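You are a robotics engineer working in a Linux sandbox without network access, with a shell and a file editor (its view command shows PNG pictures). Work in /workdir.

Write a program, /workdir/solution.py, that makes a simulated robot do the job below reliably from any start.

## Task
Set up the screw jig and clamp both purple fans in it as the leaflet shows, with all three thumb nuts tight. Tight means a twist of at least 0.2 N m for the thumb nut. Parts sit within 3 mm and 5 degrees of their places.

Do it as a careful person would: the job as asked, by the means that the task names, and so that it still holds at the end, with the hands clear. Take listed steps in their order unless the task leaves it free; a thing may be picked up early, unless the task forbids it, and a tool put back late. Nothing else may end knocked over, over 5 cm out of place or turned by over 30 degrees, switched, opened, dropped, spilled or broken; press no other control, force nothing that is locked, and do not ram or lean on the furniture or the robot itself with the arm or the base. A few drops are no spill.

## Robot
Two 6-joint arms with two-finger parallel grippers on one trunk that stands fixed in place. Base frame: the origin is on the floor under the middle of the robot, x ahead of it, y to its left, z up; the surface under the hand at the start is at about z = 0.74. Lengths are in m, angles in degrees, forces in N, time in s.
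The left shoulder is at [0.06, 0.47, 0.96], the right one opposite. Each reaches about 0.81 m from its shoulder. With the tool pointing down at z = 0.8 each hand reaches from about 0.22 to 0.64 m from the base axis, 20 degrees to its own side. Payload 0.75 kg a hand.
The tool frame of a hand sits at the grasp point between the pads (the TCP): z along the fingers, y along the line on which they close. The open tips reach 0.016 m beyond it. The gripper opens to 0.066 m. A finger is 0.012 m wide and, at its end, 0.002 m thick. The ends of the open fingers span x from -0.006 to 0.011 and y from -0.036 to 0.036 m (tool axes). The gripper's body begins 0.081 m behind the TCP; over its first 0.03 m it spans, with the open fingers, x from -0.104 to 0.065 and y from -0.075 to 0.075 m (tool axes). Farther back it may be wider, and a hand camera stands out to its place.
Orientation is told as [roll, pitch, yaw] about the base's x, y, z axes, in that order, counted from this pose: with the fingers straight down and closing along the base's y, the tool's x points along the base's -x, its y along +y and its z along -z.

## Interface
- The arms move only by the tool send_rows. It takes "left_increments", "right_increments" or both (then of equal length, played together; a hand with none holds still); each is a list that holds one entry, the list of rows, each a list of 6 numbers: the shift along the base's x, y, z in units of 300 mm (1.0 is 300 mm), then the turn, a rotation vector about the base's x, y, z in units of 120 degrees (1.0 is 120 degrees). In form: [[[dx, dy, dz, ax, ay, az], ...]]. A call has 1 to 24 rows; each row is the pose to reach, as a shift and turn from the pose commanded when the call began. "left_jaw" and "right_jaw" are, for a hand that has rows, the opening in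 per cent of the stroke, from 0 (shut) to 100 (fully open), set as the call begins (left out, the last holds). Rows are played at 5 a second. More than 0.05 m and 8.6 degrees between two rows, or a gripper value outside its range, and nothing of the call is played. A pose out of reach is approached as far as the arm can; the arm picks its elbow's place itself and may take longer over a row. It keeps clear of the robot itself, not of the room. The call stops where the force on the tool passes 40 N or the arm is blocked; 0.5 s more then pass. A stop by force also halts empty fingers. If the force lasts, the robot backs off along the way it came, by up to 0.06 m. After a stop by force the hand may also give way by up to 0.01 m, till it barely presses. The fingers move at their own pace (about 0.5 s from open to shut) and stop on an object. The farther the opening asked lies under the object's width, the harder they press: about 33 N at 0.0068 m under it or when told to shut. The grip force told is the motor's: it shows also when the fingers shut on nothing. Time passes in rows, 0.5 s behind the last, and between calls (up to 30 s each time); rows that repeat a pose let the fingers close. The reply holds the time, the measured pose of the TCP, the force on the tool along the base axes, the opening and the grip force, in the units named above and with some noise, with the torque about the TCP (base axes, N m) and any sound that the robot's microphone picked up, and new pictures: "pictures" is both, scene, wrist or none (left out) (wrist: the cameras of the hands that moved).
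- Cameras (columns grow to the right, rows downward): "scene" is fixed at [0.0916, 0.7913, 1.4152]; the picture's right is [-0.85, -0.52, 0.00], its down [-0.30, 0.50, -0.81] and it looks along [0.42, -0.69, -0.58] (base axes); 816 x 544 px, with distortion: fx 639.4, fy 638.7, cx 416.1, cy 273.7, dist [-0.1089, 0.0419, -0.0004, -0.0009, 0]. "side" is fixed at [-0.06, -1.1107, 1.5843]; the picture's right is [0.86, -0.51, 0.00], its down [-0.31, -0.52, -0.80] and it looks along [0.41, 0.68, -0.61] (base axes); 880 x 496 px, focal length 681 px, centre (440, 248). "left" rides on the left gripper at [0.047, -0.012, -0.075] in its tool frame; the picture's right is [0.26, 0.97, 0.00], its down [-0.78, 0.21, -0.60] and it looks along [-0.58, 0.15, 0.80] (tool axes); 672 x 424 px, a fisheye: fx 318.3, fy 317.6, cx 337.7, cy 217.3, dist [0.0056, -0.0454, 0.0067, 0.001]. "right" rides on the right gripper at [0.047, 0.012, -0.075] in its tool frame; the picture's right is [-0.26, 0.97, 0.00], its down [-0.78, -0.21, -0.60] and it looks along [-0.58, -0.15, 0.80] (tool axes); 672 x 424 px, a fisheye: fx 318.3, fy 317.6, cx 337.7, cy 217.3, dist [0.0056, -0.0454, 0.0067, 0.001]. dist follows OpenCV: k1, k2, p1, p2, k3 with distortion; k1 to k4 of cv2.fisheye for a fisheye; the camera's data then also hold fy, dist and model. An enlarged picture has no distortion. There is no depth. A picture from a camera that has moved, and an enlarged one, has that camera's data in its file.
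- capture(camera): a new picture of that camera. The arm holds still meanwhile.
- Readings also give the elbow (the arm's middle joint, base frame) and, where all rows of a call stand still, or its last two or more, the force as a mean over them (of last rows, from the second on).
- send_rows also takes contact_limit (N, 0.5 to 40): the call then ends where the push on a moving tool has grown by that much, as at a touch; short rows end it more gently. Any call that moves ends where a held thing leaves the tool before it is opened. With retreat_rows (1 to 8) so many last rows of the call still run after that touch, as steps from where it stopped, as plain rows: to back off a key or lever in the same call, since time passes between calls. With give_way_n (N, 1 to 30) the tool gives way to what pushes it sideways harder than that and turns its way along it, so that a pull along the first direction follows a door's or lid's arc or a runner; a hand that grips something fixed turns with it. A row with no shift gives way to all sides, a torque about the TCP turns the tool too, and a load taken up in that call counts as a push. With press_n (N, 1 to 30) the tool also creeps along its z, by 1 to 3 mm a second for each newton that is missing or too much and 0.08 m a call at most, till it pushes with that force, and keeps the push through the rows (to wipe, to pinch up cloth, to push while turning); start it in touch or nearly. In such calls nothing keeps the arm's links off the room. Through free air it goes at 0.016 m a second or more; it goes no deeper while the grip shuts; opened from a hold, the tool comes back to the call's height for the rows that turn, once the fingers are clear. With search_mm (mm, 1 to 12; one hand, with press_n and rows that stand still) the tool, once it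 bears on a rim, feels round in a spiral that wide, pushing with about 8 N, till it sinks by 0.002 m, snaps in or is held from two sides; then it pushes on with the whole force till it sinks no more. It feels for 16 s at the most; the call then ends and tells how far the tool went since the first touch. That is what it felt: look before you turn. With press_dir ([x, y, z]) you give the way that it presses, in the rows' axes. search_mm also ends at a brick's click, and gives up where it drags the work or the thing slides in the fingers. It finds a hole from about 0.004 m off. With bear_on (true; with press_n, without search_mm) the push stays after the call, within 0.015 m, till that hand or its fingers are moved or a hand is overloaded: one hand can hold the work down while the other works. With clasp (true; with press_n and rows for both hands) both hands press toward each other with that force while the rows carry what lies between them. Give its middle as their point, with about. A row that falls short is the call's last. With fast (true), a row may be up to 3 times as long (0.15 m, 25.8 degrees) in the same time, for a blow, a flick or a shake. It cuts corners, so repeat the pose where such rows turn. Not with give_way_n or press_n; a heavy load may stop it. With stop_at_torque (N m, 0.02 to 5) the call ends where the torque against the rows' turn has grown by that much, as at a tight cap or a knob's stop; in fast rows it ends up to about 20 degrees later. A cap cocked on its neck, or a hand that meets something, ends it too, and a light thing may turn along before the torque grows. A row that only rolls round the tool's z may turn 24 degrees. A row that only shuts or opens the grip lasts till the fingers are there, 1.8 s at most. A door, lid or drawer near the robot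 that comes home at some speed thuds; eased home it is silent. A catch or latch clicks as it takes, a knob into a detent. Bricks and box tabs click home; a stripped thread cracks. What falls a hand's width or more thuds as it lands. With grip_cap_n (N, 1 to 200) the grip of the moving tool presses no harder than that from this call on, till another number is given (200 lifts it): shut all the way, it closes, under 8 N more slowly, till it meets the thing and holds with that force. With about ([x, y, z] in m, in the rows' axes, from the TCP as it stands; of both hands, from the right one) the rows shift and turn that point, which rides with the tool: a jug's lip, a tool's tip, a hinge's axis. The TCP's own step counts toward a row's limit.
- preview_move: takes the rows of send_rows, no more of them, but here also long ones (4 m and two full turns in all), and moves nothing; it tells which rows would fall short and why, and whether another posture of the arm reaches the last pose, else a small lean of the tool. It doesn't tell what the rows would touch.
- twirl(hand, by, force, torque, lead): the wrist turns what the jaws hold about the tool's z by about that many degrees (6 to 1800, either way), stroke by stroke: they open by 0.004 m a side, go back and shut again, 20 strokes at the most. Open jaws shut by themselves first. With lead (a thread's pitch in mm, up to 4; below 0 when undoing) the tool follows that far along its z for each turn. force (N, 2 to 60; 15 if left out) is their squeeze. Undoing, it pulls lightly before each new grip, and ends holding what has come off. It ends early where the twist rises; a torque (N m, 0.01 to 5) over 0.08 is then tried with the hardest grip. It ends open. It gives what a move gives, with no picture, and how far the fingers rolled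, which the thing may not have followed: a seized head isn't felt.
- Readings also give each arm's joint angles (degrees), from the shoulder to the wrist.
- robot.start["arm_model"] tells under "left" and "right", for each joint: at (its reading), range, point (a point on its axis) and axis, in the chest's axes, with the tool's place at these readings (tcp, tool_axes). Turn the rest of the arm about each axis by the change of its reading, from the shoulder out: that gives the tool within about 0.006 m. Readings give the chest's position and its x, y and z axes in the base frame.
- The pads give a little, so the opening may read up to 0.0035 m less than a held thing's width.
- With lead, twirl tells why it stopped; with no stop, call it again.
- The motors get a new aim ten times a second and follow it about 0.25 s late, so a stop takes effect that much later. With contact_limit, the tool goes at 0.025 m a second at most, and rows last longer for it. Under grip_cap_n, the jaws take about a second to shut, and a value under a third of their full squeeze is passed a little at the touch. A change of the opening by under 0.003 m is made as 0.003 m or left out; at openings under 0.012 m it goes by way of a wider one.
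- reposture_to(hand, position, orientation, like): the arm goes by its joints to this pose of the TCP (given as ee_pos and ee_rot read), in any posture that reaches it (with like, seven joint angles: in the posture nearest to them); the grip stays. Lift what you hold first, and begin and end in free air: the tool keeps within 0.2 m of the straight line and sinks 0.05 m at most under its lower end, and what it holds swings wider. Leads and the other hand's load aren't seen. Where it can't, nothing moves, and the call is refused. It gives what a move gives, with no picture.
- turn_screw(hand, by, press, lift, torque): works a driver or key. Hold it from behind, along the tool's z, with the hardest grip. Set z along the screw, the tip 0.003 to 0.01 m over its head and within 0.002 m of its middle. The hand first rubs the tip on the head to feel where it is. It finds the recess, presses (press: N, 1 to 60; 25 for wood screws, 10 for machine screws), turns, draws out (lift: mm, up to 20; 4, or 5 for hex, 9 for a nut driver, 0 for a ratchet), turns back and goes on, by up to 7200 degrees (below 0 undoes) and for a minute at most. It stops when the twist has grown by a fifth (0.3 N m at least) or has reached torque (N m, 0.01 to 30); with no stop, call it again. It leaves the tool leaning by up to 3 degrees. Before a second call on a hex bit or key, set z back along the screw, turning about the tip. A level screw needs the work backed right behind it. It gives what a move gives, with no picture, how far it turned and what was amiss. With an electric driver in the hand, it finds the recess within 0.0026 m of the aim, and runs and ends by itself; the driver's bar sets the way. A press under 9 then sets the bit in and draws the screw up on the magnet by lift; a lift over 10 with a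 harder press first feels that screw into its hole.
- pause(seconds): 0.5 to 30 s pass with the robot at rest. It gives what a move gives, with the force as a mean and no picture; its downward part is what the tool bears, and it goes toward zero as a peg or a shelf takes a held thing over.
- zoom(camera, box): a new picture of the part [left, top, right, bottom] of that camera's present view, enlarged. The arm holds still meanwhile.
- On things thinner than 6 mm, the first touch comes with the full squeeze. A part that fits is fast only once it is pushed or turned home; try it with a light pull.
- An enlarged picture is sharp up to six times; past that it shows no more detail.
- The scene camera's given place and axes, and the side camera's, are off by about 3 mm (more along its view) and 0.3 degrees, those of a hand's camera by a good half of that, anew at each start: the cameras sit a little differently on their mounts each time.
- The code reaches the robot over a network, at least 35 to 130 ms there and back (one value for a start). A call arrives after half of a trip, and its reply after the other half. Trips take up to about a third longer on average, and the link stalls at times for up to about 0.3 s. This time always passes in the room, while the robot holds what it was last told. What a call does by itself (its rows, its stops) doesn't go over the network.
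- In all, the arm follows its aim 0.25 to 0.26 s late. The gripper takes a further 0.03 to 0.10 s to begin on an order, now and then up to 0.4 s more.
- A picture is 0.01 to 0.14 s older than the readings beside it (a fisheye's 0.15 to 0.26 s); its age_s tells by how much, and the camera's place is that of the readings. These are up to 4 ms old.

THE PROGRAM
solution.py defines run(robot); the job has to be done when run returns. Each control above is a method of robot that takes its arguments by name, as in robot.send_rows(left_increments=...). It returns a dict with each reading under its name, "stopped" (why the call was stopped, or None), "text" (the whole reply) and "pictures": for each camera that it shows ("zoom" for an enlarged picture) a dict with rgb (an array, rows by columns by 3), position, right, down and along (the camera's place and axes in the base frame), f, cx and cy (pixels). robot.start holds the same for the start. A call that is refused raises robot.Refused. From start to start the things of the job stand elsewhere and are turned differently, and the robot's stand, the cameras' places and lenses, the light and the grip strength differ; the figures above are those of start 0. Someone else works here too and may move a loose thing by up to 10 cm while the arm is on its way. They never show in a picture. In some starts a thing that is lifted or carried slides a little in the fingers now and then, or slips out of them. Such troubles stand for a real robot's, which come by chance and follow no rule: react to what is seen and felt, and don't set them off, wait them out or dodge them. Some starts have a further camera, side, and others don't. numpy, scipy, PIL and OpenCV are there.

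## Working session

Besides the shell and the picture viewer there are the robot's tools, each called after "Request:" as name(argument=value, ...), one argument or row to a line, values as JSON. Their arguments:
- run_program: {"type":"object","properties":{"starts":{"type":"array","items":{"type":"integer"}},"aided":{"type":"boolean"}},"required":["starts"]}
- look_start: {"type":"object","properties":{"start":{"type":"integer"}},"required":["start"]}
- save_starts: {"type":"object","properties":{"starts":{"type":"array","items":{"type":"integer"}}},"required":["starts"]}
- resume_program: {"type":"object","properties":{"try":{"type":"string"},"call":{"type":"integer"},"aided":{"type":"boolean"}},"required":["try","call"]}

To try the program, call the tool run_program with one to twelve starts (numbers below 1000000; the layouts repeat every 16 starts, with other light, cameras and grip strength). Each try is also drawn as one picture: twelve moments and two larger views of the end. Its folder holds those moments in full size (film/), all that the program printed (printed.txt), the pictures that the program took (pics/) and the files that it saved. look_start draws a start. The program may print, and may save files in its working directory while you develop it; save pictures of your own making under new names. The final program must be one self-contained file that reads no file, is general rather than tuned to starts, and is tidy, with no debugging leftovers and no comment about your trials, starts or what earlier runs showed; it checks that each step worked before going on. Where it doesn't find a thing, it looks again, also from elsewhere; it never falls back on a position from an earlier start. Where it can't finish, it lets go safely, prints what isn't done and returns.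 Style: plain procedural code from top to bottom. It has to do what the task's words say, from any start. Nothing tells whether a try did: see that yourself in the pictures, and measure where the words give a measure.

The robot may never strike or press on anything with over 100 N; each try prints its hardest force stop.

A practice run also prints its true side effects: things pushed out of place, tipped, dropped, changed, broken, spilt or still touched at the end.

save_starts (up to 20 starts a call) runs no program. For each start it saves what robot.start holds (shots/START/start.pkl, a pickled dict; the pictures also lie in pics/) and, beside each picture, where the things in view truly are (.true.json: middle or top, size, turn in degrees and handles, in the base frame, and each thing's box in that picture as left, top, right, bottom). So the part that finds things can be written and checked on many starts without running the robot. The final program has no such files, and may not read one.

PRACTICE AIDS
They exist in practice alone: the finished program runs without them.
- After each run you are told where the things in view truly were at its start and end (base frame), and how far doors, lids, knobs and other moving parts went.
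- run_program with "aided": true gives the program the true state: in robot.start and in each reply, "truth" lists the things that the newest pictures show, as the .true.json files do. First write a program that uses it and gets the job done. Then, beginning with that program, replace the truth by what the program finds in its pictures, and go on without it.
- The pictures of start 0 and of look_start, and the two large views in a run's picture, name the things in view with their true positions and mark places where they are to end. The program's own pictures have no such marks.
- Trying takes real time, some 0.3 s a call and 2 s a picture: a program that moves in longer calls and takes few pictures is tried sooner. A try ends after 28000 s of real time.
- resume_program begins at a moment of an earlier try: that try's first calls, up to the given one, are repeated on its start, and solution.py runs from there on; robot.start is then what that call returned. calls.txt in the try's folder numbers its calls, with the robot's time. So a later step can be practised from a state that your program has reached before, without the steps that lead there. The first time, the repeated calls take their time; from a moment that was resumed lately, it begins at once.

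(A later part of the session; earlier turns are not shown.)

View /workdir/runs/002_start0/leaf_a.png

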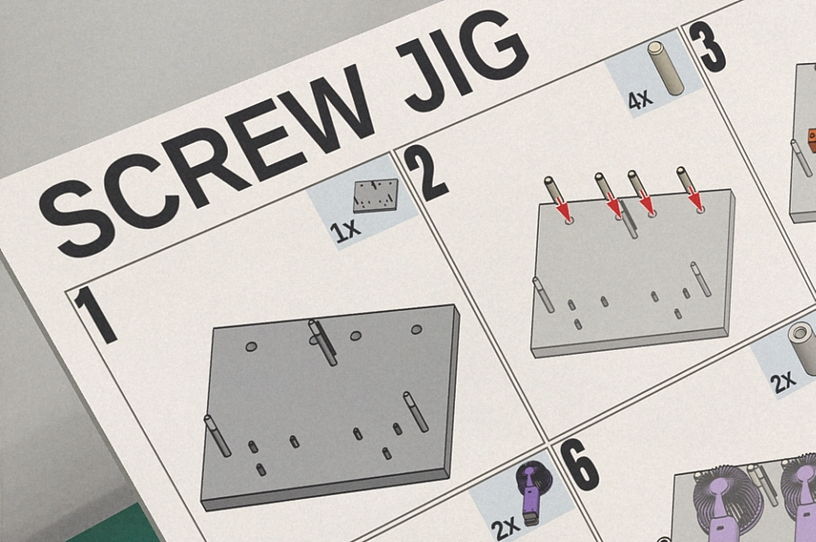

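View /workdir/runs/002_start0/leaf_b.png

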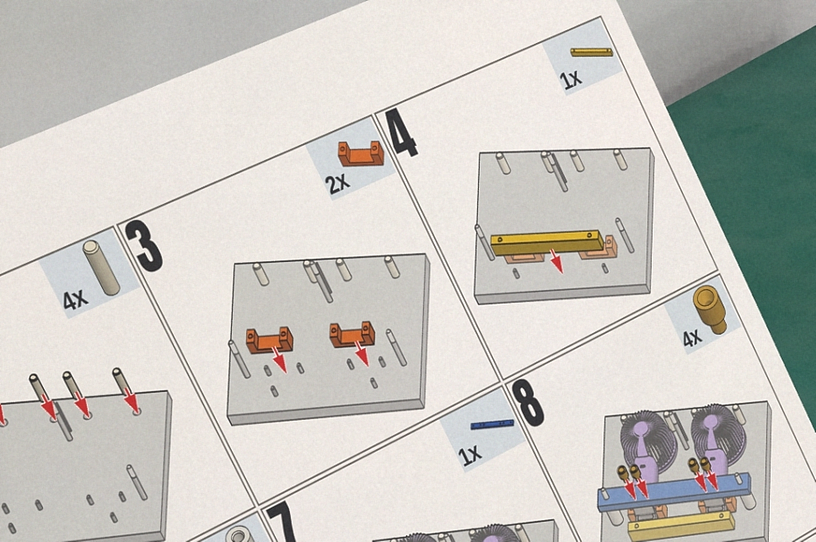

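View /workdir/runs/002_start0/leaf_c.png

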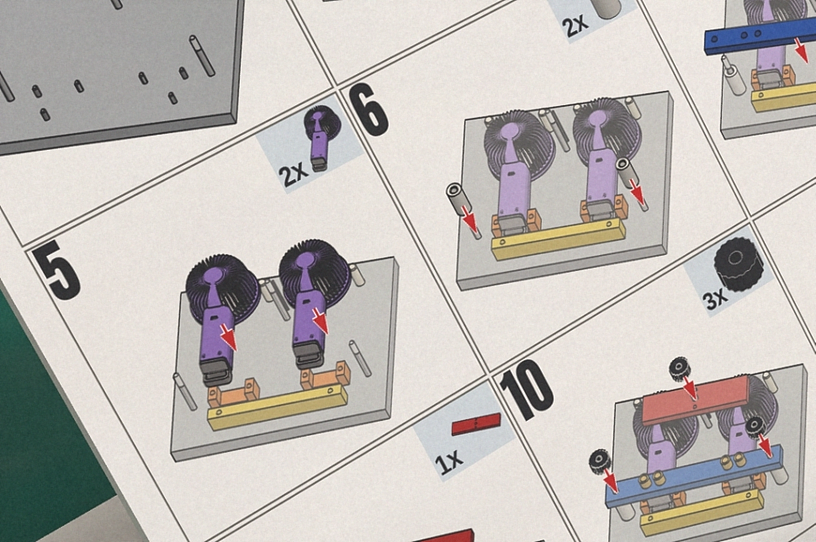

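View /workdir/runs/002_start0/leaf_d.png

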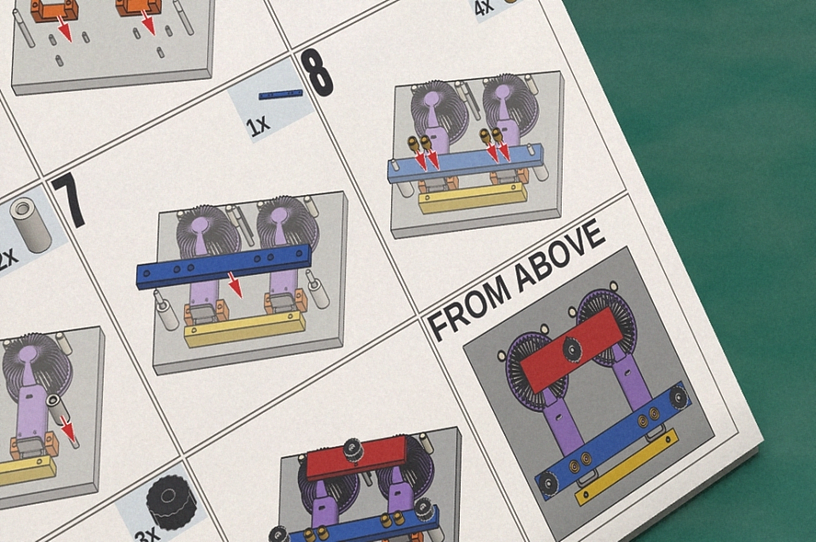

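View /workdir/runs/002_start0/leaf_e.png

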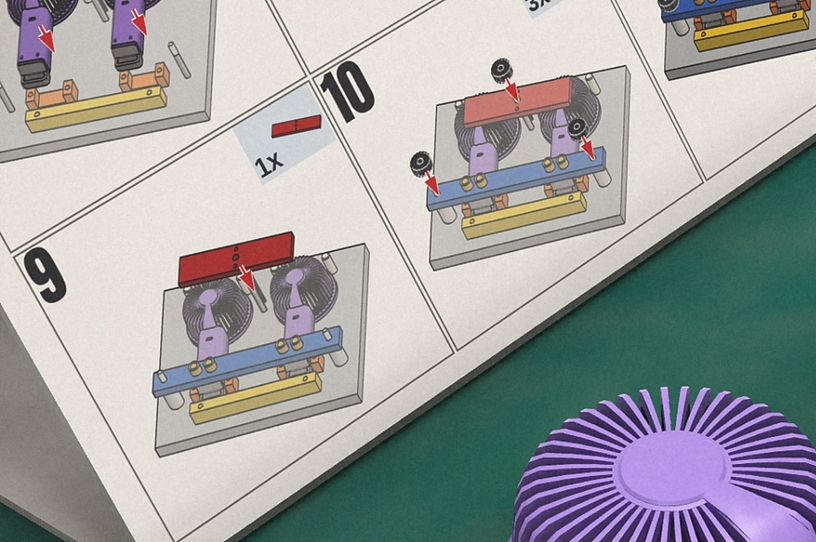

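View /workdir/runs/002_start0/leaf_f.png

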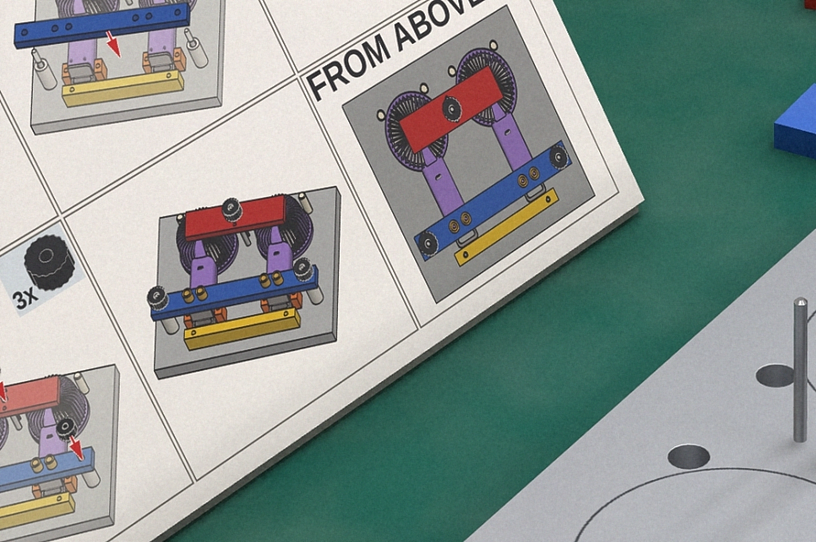

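View /workdir/runs/002_start0/plate.png

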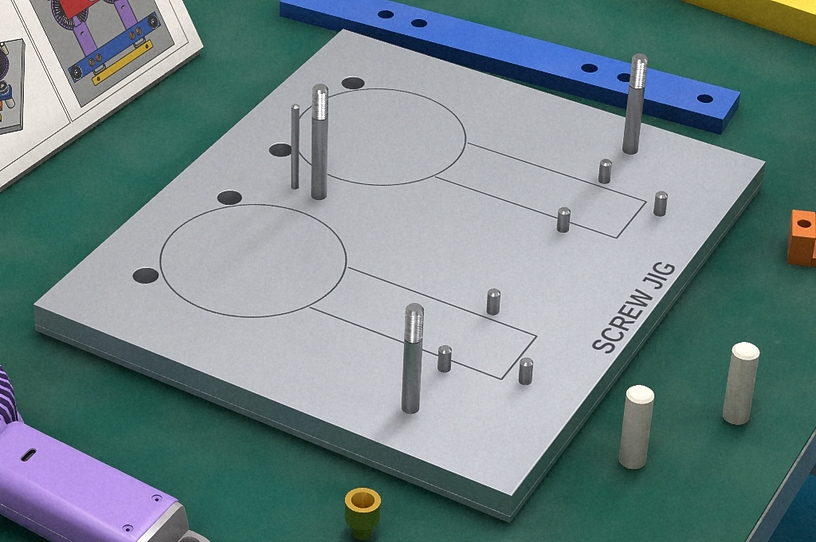

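View /workdir/runs/002_start0/leaf_left.png

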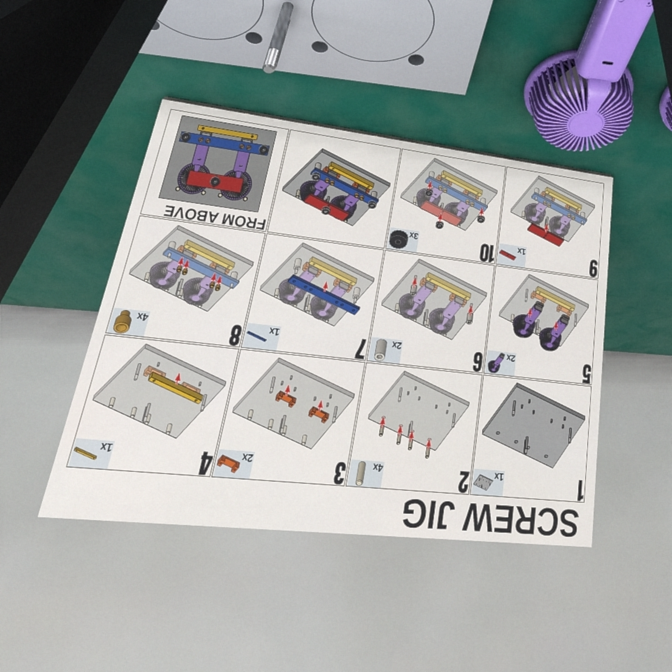

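View /workdir/runs/002_start0/film.png

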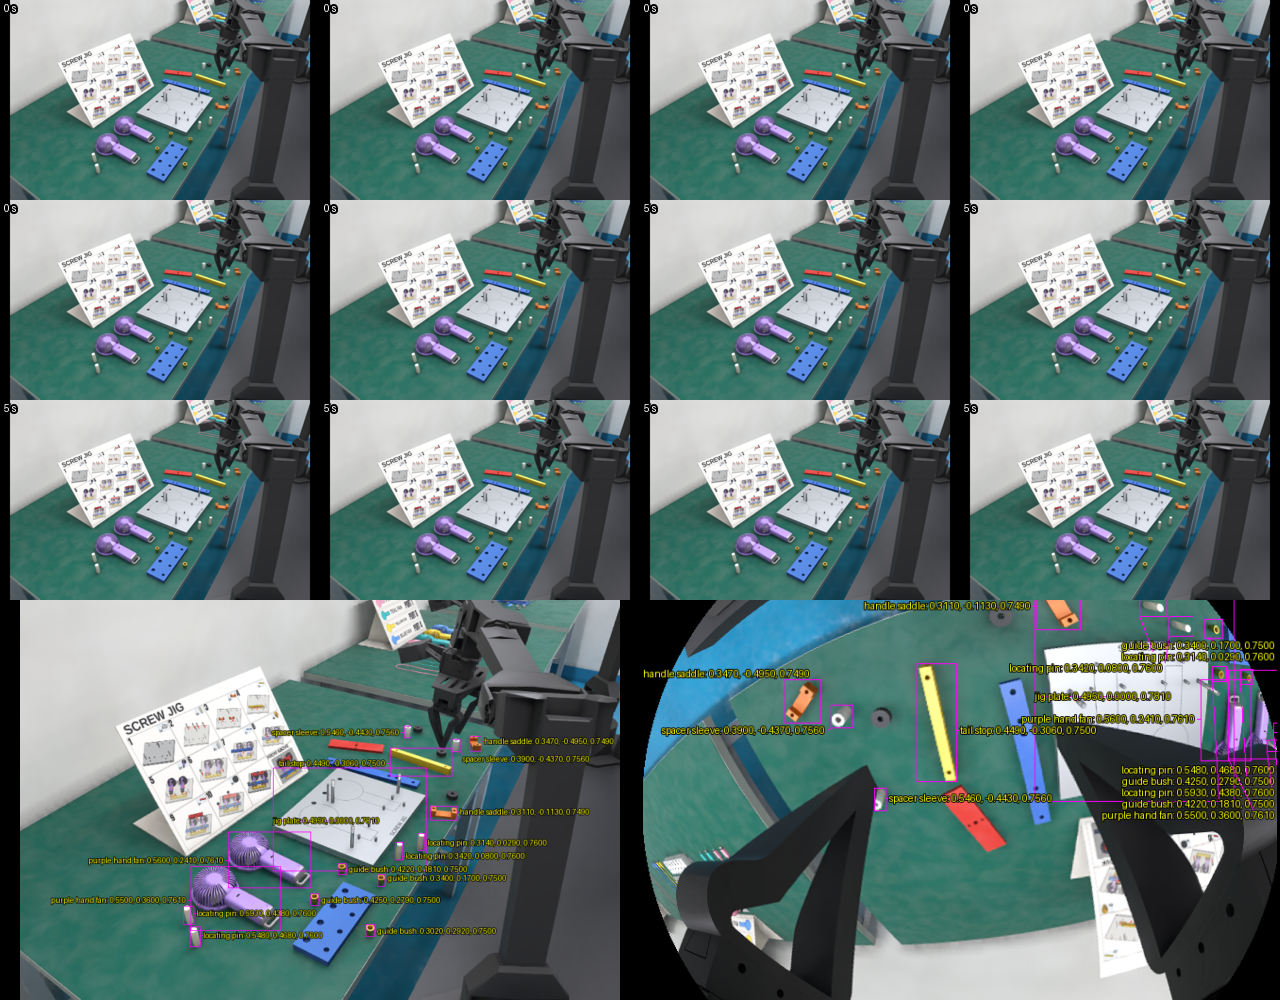

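```bash
cd /workdir; mkdir -p v; python3 -c "
import pickle, json, numpy as np
from PIL import Image
ims=[]
for i in range(16):
    s=pickle.load(open(f'shots/{i}/start.pkl','rb'))
    ims.append(s['pictures']['scene']['rgb'])
    p=s['pictures']['scene']
    print(i,list(s['pictures']),p['position'],p['along'],p['f'],p['rgb'].shape,s['left_ee_pos'],s['left_ee_rot'],s['right_ee_pos'],s['right_ee_rot'],s['chest position'], s['pictures']['left']['f'], s['pictures']['left']['rgb'].shape)
for k in range(4):
    W=Image.new('RGB',(1632,1088))
    for j in range(4):
        W.paste(Image.fromarray(ims[k*4+j]).resize((816,544)),((j%2)*816,(j//2)*544))
    W.save(f'v/m{k}.png')
"
```

```text
0 ['scene', 'right', 'left', 'side'] [0.0916 0.7913 1.4152] [ 0.4246 -0.6948 -0.5805] 639.4 (544, 816, 3) [0.2782, 0.0827, 1.0532] [0.6, 0.3, -0.1] [0.3387, -0.2455, 1.0705] [-0.4, 0.4, 0.0] [-0.0, -0.0001, 0.96] 318.3 (424, 672, 3)
1 ['scene', 'right', 'left', 'side'] [-0.2988 -0.4777  1.4686] [ 0.6455  0.4711 -0.6011] 647.7 (544, 816, 3) [0.386, 0.1605, 0.9721] [0.5, 0.5, -0.1] [0.3022, -0.1852, 1.1003] [-0.5, 0.4, 0.0] [-0.0001, -0.0002, 0.9599] 318.3 (424, 672, 3)
2 ['scene', 'right', 'left', 'side'] [0.319  0.7733 1.51  ] [ 0.1068 -0.7224 -0.6832] 452.5 (544, 816, 3) [0.2823, 0.0692, 1.0544] [0.6, 0.3, 0.0] [0.3519, -0.2264, 1.0547] [-0.4, 0.4, 0.0] [-0.0, 0.0, 0.9601] 318.3 (424, 672, 3)
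3 ['scene', 'right', 'left', 'side'] [ 0.3576 -0.8358  1.4516] [ 0.1395  0.7171 -0.6829] 521.6 (544, 816, 3) [0.274, 0.0941, 1.0743] [0.6, 0.4, -0.1] [0.3151, -0.162, 1.0985] [-0.6, 0.4, 0.1] [-0.0, 0.0001, 0.9599] 318.3 (424, 672, 3)
4 ['scene', 'right', 'left', 'side'] [ 0.109  -0.7831  1.9544] [ 0.2515  0.5575 -0.7911] 660.6 (544, 816, 3) [0.3439, 0.0852, 1.0409] [0.6, 0.5, -0.1] [0.3676, -0.1993, 1.0079] [-0.6, 0.5, 0.0] [-0.0002, 0.0, 0.9599] 318.3 (424, 672, 3)
5 ['scene', 'right', 'left', 'side'] [ 0.1643 -0.8273  1.9094] [ 0.1387  0.597  -0.7902] 660.6 (544, 816, 3) [0.3276, 0.1356, 1.0468] [0.6, 0.3, 0.0] [0.3798, -0.1738, 0.9723] [-0.6, 0.6, 0.1] [0.0001, 0.0001, 0.96] 318.3 (424, 672, 3)
6 ['scene', 'right', 'left', 'side'] [0.1063 0.6309 1.5011] [ 0.3172 -0.6317 -0.7073] 548.3 (544, 816, 3) [0.2848, 0.0532, 1.041] [0.8, 0.5, -0.1] [0.3412, -0.2423, 1.098] [-0.3, 0.1, 0.0] [-0.0001, -0.0, 0.9599] 318.3 (424, 672, 3)
7 ['scene', 'right', 'left', 'side'] [0.8244 0.5729 1.6255] [-0.4096 -0.505  -0.7598] 460.3 (544, 816, 3) [0.3265, 0.1368, 1.05] [0.5, 0.4, -0.1] [0.3181, -0.1556, 1.06] [-0.5, 0.3, 0.1] [-0.0, 0.0001, 0.96] 318.3 (424, 672, 3)
8 ['scene', 'right', 'left', 'side'] [-0.0926 -1.2501  2.303 ] [ 0.2852  0.5809 -0.7623] 660.6 (544, 816, 3) [0.3414, 0.0942, 1.0368] [0.6, 0.5, -0.1] [0.4305, -0.261, 0.9946] [-0.3, 0.5, 0.1] [-0.0, 0.0, 0.9599] 318.3 (424, 672, 3)
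9 ['scene', 'right', 'left', 'side'] [0.4459 0.8996 1.4271] [ 0.0206 -0.7591 -0.6506] 518.4 (544, 816, 3) [0.3404, 0.098, 1.0424] [0.7, 0.5, -0.1] [0.3078, -0.1753, 1.0662] [-0.4, 0.4, 0.1] [0.0001, 0.0002, 0.96] 318.3 (424, 672, 3)
10 ['scene', 'right', 'left', 'side'] [0.0742 1.0519 1.6891] [ 0.19   -0.7485 -0.6354] 610.4 (544, 816, 3) [0.3529, 0.0287, 0.9697] [0.8, 0.4, -0.1] [0.3512, -0.369, 1.0867] [-0.1, 0.5, 0.1] [-0.0, -0.0, 0.9602] 318.3 (424, 672, 3)
11 ['scene', 'right', 'left', 'side'] [ 0.202  -0.7508  1.4525] [ 0.2428  0.7186 -0.6517] 553.7 (544, 816, 3) [0.4385, 0.2981, 1.0285] [0.3, 0.7, -0.1] [0.2749, -0.0937, 1.0678] [-0.6, 0.3, 0.1] [0.0, 0.0001, 0.9601] 318.3 (424, 672, 3)
12 ['scene', 'right', 'left', 'side'] [0.9265 0.6577 1.5886] [-0.4765 -0.5325 -0.6996] 642.3 (544, 816, 3) [0.3348, 0.1149, 1.0257] [0.6, 0.5, 0.0] [0.3671, -0.2505, 1.0406] [-0.4, 0.6, 0.1] [0.0001, -0.0001, 0.9601] 318.3 (424, 672, 3)
13 ['scene', 'right', 'left', 'side'] [0.9576 0.4918 1.7067] [-0.5049 -0.2925 -0.8121] 602.0 (544, 816, 3) [0.3726, 0.1899, 1.0047] [0.5, 0.5, 0.0] [0.3299, -0.1286, 0.9978] [-0.5, 0.4, 0.1] [0.0001, 0.0001, 0.9601] 318.3 (424, 672, 3)
14 ['scene', 'right', 'left', 'side'] [ 0.9664 -0.565   1.6294] [-0.4652  0.4591 -0.7569] 464.7 (544, 816, 3) [0.3771, 0.1799, 0.9956] [0.4, 0.6, -0.1] [0.3352, -0.1148, 1.034] [-0.5, 0.4, 0.1] [0.0001, 0.0001, 0.96] 318.3 (424, 672, 3)
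15 ['scene', 'right', 'left', 'side'] [-0.0398 -0.9951  1.8546] [ 0.3258  0.5878 -0.7405] 660.6 (544, 816, 3) [0.3501, 0.0516, 1.0033] [0.7, 0.4, -0.1] [0.4296, -0.4075, 1.0509] [-0.2, 0.6, 0.0] [-0.0, 0.0, 0.96] 318.3 (424, 672, 3)
```

View /workdir/v/m0.png

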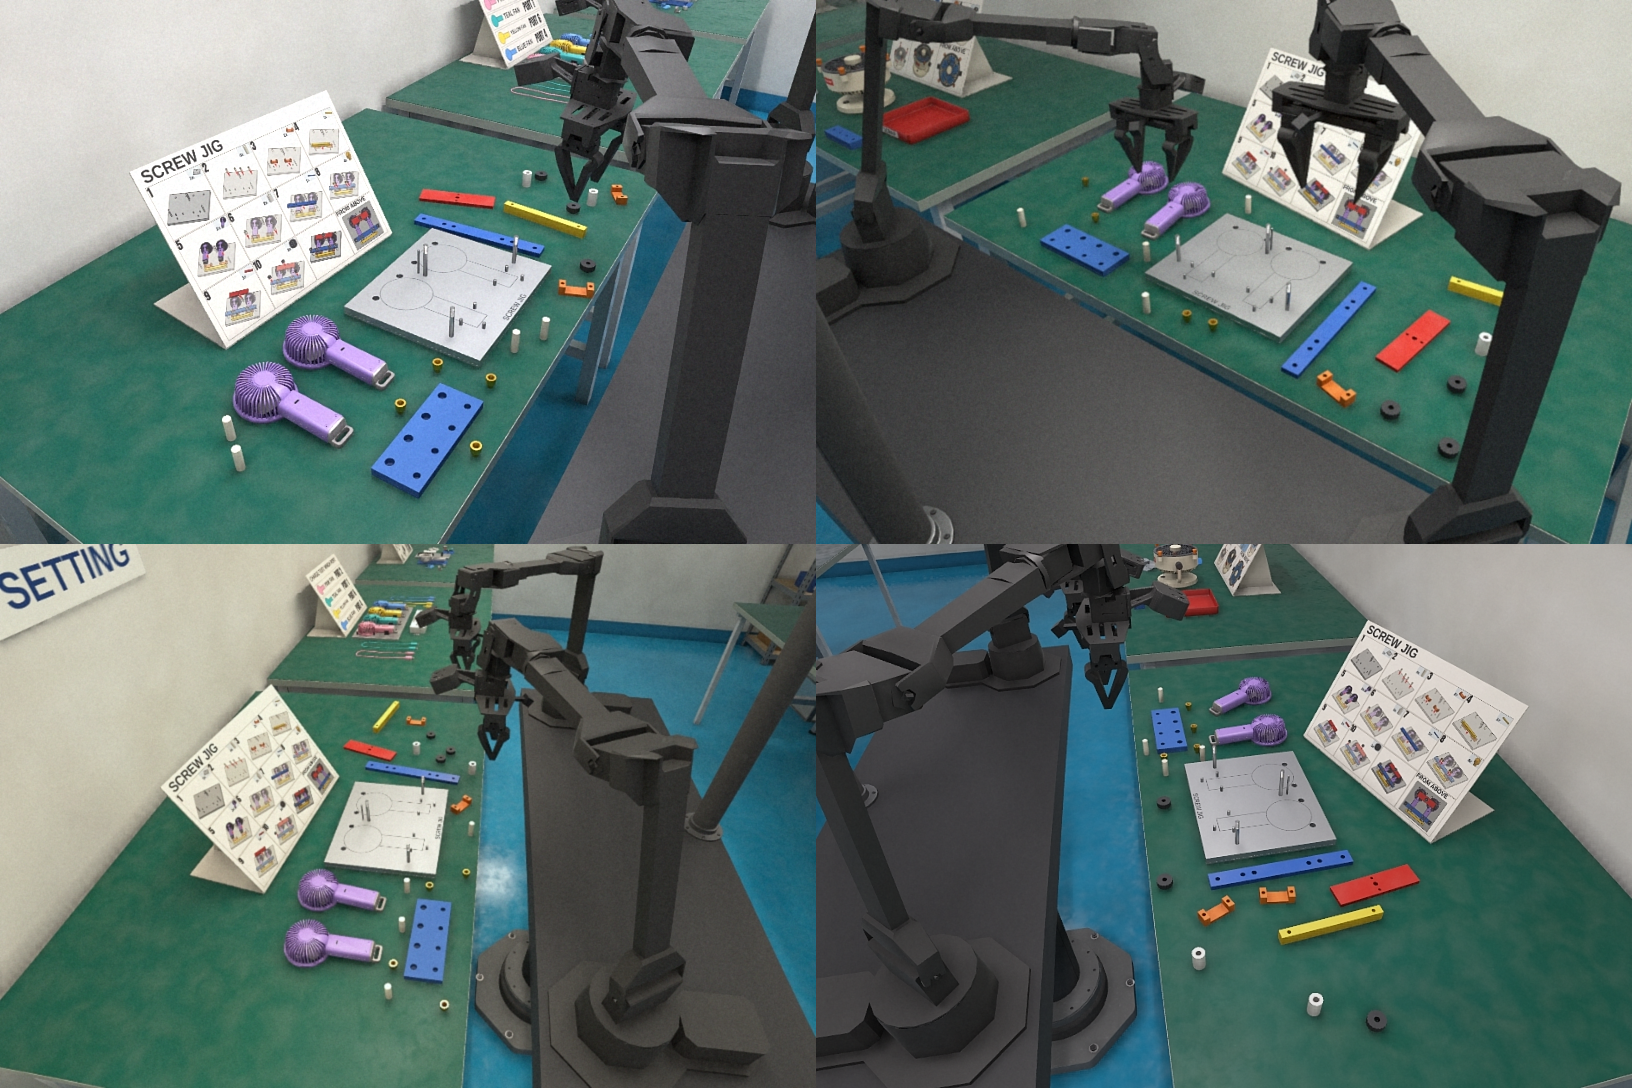

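View /workdir/v/m1.png

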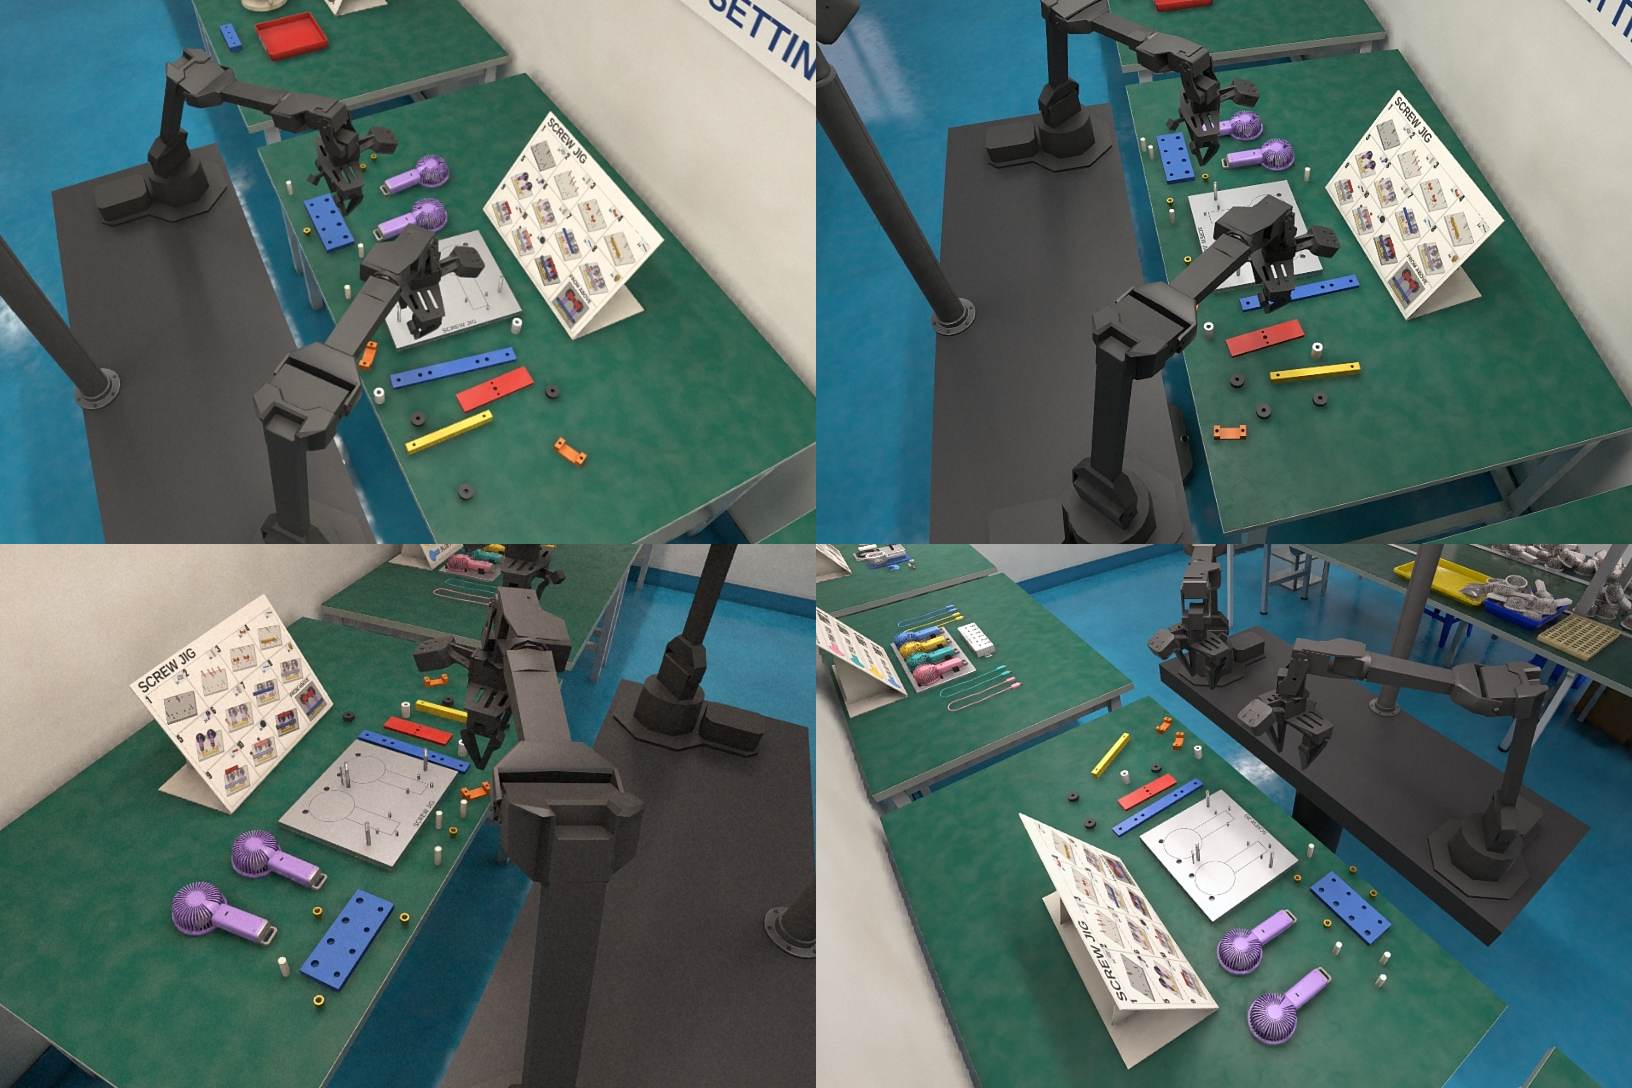

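View /workdir/v/m2.png

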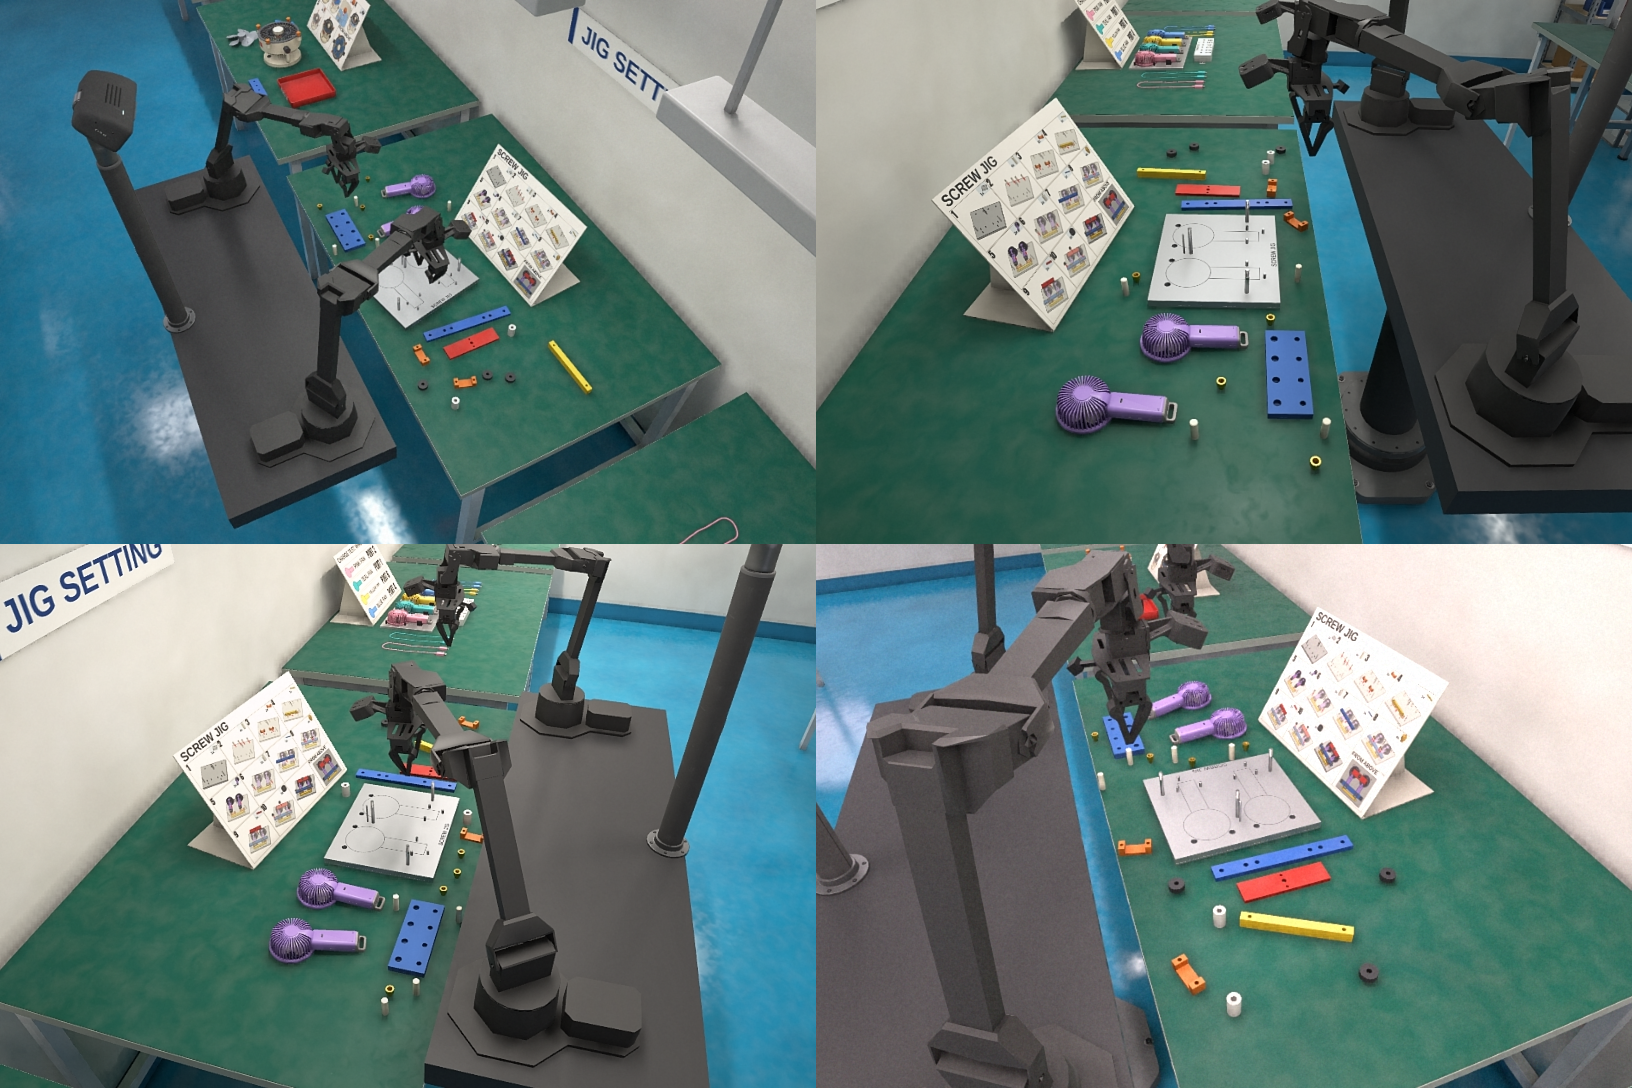

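View /workdir/v/m3.png

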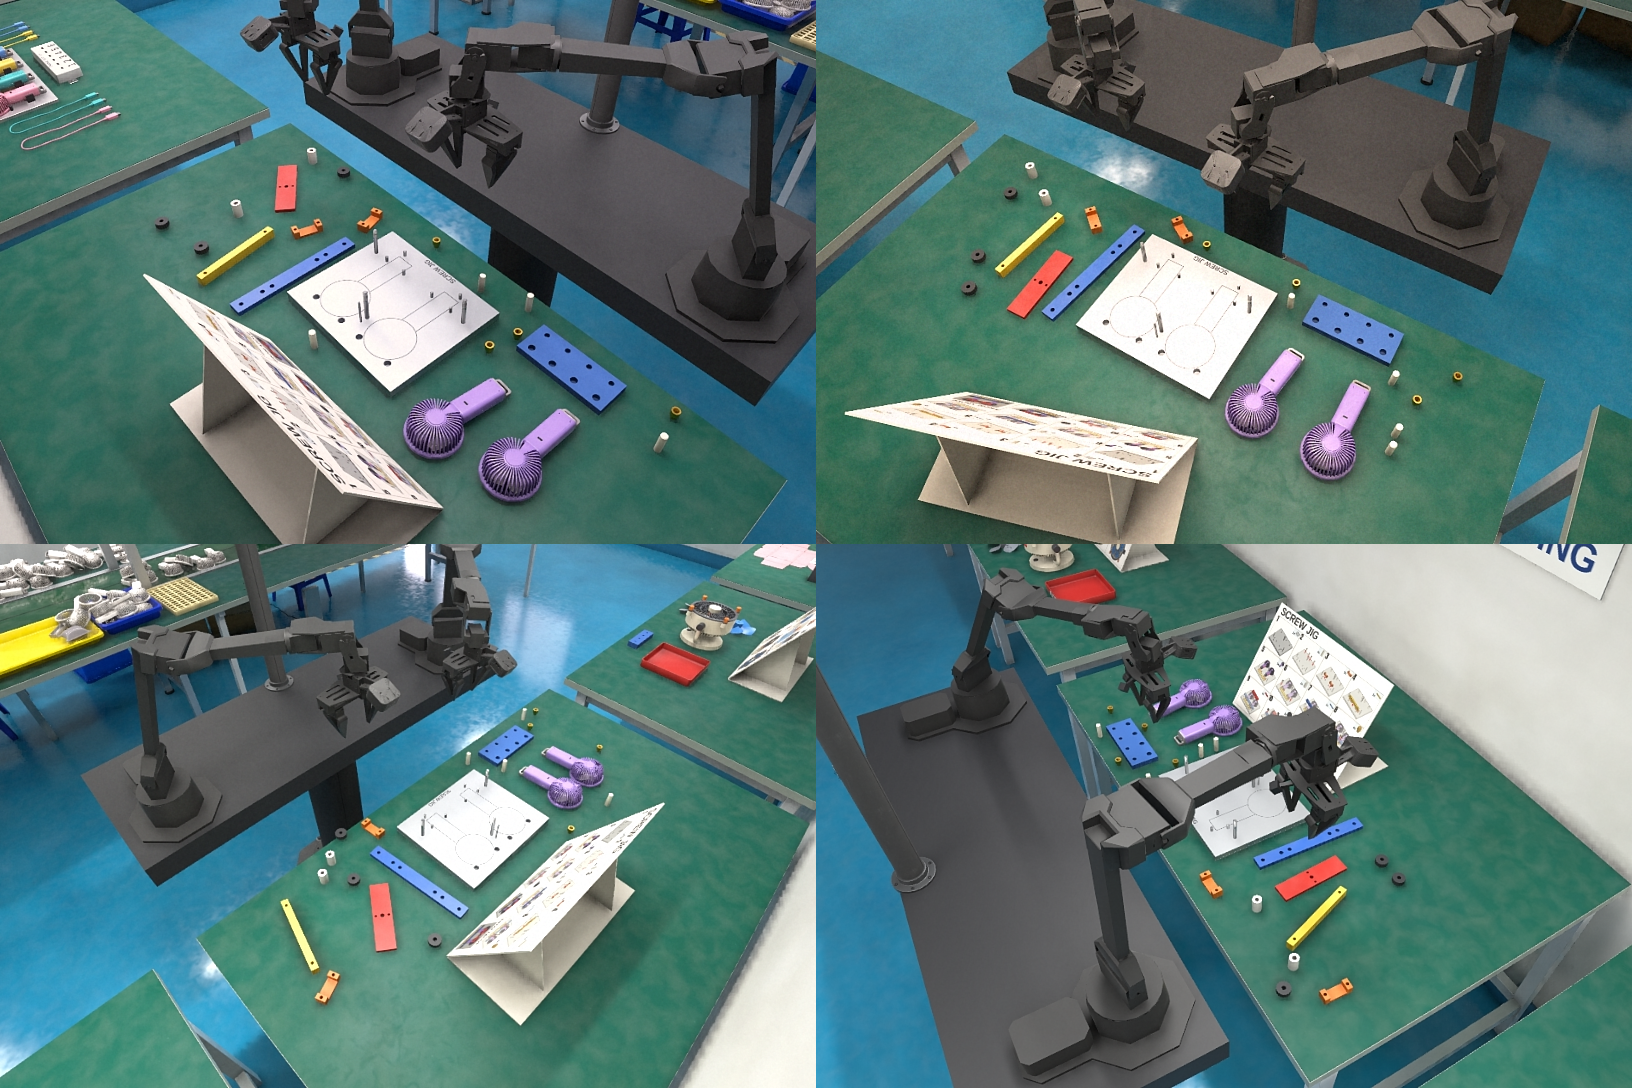

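```bash
cd /workdir; python3 -c "
import json,glob
for i in range(16):
    th={}
    for f in glob.glob(f'shots/{i}/pics/*.true.json'):
        for t in json.load(open(f))['things']:
            th[(t['name'],tuple(t['centre']))]=t
    print(i)
    names=sorted(set(k[0] for k in th))
    for n in names:
        print('   ',n,[ (*t['centre'][:2],t['yaw']) if n not in ('locating pin','guide bush','spacer sleeve') else tuple(t['centre'][:2]) for k,t in th.items() if k[0]==n], set((tuple(t['size']),t['tilt'],tuple(t['foot_top_z'])) for k,t in th.items() if k[0]==n) if i==0 or n not in ('locating pin','guide bush','spacer sleeve','handle saddle','purple hand fan','tail stop','jig plate') else '')
"
```

```text
0
    guide bush [(0.34, 0.17), (0.425, 0.279), (0.302, 0.292), (0.422, 0.181)] {((0.015, 0.015, 0.02), 0, (0.74, 0.759))}
    handle saddle [(0.311, -0.113, 21.0), (0.347, -0.495, 120.0)] {((0.06, 0.022, 0.018), 0, (0.74, 0.758))}
    jig plate [(0.495, 0.0, -90.0)] {((0.29, 0.25, 0.083), 0, (0.74, 0.823))}
    locating pin [(0.548, 0.468), (0.314, 0.029), (0.593, 0.438), (0.342, 0.08)] {((0.012, 0.012, 0.04), 0, (0.74, 0.78))}
    purple hand fan [(0.56, 0.241, -91.0), (0.55, 0.36, -90.0)] {((0.092, 0.189, 0.042), 4, (0.733, 0.789))}
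    spacer sleeve [(0.39, -0.437), (0.546, -0.443)] {((0.018, 0.018, 0.032), 0, (0.74, 0.772))}
    tail stop [(0.449, -0.306, -5.0)] {((0.18, 0.016, 0.02), 0, (0.74, 0.76))}
1
    guide bush [(0.548, 0.538), (0.455, 0.41), (0.334, 0.013), (0.326, 0.061)] 
    handle saddle [(0.425, -0.432, -53.0), (0.331, -0.219, -106.0)] 
    jig plate [(0.495, 0.05, -90.0)] 
    locating pin [(0.357, 0.523), (0.418, 0.233), (0.305, 0.133), (0.671, 0.177)] 
    purple hand fan [(0.565, 0.289, -86.0), (0.585, 0.428, -90.0)] 
    spacer sleeve [(0.548, -0.37), (0.638, -0.388)] 
    tail stop [(0.688, -0.353, -83.0)] 
2
    guide bush [(0.423, 0.368), (0.38, 0.177), (0.305, 0.131), (0.322, 0.434)] 
    handle saddle [(0.332, -0.099, -124.0), (0.505, -0.49, 180.0)] 
    jig plate [(0.495, 0.0, -90.0)] 
    locating pin [(0.426, 0.187), (0.42, 0.284), (0.302, -0.003), (0.421, 0.424)] 
    purple hand fan [(0.559, 0.225, -94.0), (0.544, 0.347, -89.0)] 
    spacer sleeve [(0.312, -0.25), (0.48, -0.326)] 
    tail stop [(0.605, -0.505, 78.0)] 
3
    guide bush [(0.477, 0.34), (0.393, 0.129), (0.471, 0.151), (0.476, 0.236)] 
    handle saddle [(0.543, -0.3, 171.0), (0.435, -0.312, 24.0)] 
    jig plate [(0.56, -0.054, -90.0)] 
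    locating pin [(0.411, 0.399), (0.479, 0.117), (0.355, 0.167), (0.391, 0.081)] 
    purple hand fan [(0.6, 0.185, -90.0), (0.616, 0.353, -62.0)] 
    spacer sleeve [(0.392, -0.402), (0.544, -0.511)] 
    tail stop [(0.615, -0.378, -175.0)] 
4
    guide bush [(0.511, 0.44), (0.438, 0.434), (0.551, 0.464), (0.306, 0.287)] 
    handle saddle [(0.313, -0.092, -129.0), (0.585, -0.453, 116.0)] 
    jig plate [(0.528, 0.007, -5.0)] 
    locating pin [(0.312, 0.442), (0.452, 0.34), (0.402, 0.173), (0.331, 0.073)] 
    purple hand fan [(0.546, 0.212, -90.0), (0.619, 0.348, -88.0)] 
    spacer sleeve [(0.297, -0.192), (0.631, -0.16)] 
    tail stop [(0.392, -0.319, -1.0)] 
5
    guide bush [(0.376, 0.352), (0.276, 0.29), (0.325, 0.573), (0.283, 0.1)] 
    handle saddle [(0.273, -0.014, 67.0), (0.283, -0.322, -12.0)] 
    jig plate [(0.445, 0.15, -90.0)] 
    locating pin [(0.257, 0.47), (0.624, 0.3), (0.242, 0.504), (0.272, 0.237)] 
    purple hand fan [(0.522, 0.393, -94.0), (0.471, 0.522, -93.0)] 
    spacer sleeve [(0.493, -0.193), (0.29, -0.094)] 
    tail stop [(0.476, -0.238, -6.0)] 
6
    guide bush [(0.35, 0.181), (0.484, 0.235), (0.394, 0.367), (0.359, -0.033)] 
    handle saddle [(0.623, -0.517, 43.0), (0.365, -0.163, -130.0)] 
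    jig plate [(0.545, -0.05, -90.0)] 
    locating pin [(0.395, -0.045), (0.358, 0.038), (0.365, -0.094), (0.471, 0.346)] 
    purple hand fan [(0.607, 0.178, -88.0), (0.618, 0.316, -84.0)] 
    spacer sleeve [(0.444, -0.275), (0.625, -0.351)] 
    tail stop [(0.526, -0.394, 1.0)] 
7
    guide bush [(0.241, 0.291), (0.357, 0.228), (0.254, 0.363), (0.386, 0.349)] 
    handle saddle [(0.292, -0.334, 45.0), (0.286, -0.421, 27.0)] 
    jig plate [(0.445, 0.05, -90.0)] 
    locating pin [(0.413, 0.402), (0.397, 0.503), (0.354, 0.478), (0.281, 0.193)] 
    purple hand fan [(0.518, 0.281, -92.0), (0.554, 0.42, -90.0)] 
    spacer sleeve [(0.493, -0.293), (0.281, -0.252)] 
    tail stop [(0.476, -0.404, -150.0)] 
8
    guide bush [(0.426, 0.126), (0.328, 0.334), (0.456, 0.266), (0.529, 0.391)] 
    handle saddle [(0.373, -0.346, 90.0), (0.44, -0.477, -19.0)] 
    jig plate [(0.482, -0.092, 14.0)] 
    locating pin [(0.446, 0.298), (0.3, 0.122), (0.718, 0.14), (0.432, 0.089)] 
    purple hand fan [(0.55, 0.135, -90.0), (0.635, 0.283, -105.0)] 
    spacer sleeve [(0.641, -0.389), (0.384, -0.525)] 
    tail stop [(0.724, -0.563, 93.0)] 
9
    guide bush [(0.39, 0.235), (0.473, 0.381), (0.335, 0.52), (0.653, 0.124)] 
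    handle saddle [(0.321, -0.086, -51.0), (0.371, -0.232, -96.0)] 
    jig plate [(0.495, 0.05, -90.0)] 
    locating pin [(0.51, 0.473), (0.316, 0.467), (0.668, 0.162), (0.332, 0.111)] 
    purple hand fan [(0.524, 0.284, -87.0), (0.635, 0.432, -91.0)] 
    spacer sleeve [(0.384, -0.325), (0.37, -0.381)] 
    tail stop [(0.631, -0.294, 177.0)] 
10
    guide bush [(0.281, 0.439), (0.242, 0.171), (0.224, 0.114), (0.228, 0.05)] 
    handle saddle [(0.212, -0.022, 175.0), (0.318, -0.525, -17.0)] 
    jig plate [(0.395, 0.0, -90.0)] 
    locating pin [(0.327, 0.235), (0.196, 0.235), (0.236, 0.424), (0.279, 0.477)] 
    purple hand fan [(0.448, 0.234, -90.0), (0.448, 0.366, -75.0)] 
    spacer sleeve [(0.238, -0.075), (0.558, -0.108)] 
    tail stop [(0.357, -0.342, -21.0)] 
11
    guide bush [(0.355, 0.273), (0.572, 0.248), (0.439, 0.227), (0.25, 0.405)] 
    handle saddle [(0.267, 0.003, 167.0), (0.287, -0.291, 106.0)] 
    jig plate [(0.469, 0.069, -179.0)] 
    locating pin [(0.237, 0.212), (0.407, 0.257), (0.311, 0.282), (0.531, 0.225)] 
    purple hand fan [(0.512, 0.344, -87.0), (0.475, 0.496, -73.0)] 
    spacer sleeve [(0.362, -0.208), (0.333, -0.364)] 
    tail stop [(0.473, -0.262, 151.0)] 
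12
    guide bush [(0.266, 0.52), (0.329, 0.246), (0.386, 0.233), (0.274, -0.017)] 
    handle saddle [(0.438, -0.222, 164.0), (0.326, -0.159, 17.0)] 
    jig plate [(0.445, 0.05, -90.0)] 
    locating pin [(0.293, 0.125), (0.265, 0.215), (0.332, 0.535), (0.599, 0.029)] 
    purple hand fan [(0.514, 0.293, -96.0), (0.477, 0.411, -90.0)] 
    spacer sleeve [(0.287, -0.42), (0.515, -0.367)] 
    tail stop [(0.585, -0.249, -170.0)] 
13
    guide bush [(0.444, 0.555), (0.366, 0.602), (0.331, 0.264), (0.337, 0.066)] 
    handle saddle [(0.325, -0.002, 58.0), (0.396, -0.179, 51.0)] 
    jig plate [(0.495, 0.1, -90.0)] 
    locating pin [(0.548, 0.548), (0.428, 0.504), (0.515, 0.545), (0.375, 0.275)] 
    purple hand fan [(0.551, 0.323, -96.0), (0.55, 0.46, -90.0)] 
    spacer sleeve [(0.403, -0.305), (0.354, -0.389)] 
    tail stop [(0.514, -0.251, -4.0)] 
14
    guide bush [(0.415, 0.465), (0.382, 0.541), (0.727, 0.205), (0.618, 0.531)] 
    handle saddle [(0.378, -0.135, -176.0), (0.616, -0.462, -67.0)] 
    jig plate [(0.545, 0.05, -90.0)] 
    locating pin [(0.746, 0.358), (0.382, 0.215), (0.472, 0.263), (0.37, 0.493)] 
    purple hand fan [(0.602, 0.299, -90.0), (0.6, 0.41, -90.0)] 
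    spacer sleeve [(0.409, -0.311), (0.38, -0.268)] 
    tail stop [(0.486, -0.435, 165.0)] 
15
    guide bush [(0.368, 0.399), (0.429, 0.12), (0.307, 0.195), (0.418, 0.284)] 
    handle saddle [(0.33, -0.25, 91.0), (0.415, -0.582, -3.0)] 
    jig plate [(0.495, -0.05, -90.0)] 
    locating pin [(0.501, 0.123), (0.342, 0.088), (0.545, 0.125), (0.307, 0.322)] 
    purple hand fan [(0.561, 0.2, -90.0), (0.547, 0.336, -83.0)] 
    spacer sleeve [(0.385, -0.344), (0.378, -0.494)] 
    tail stop [(0.476, -0.429, 19.0)] 
```

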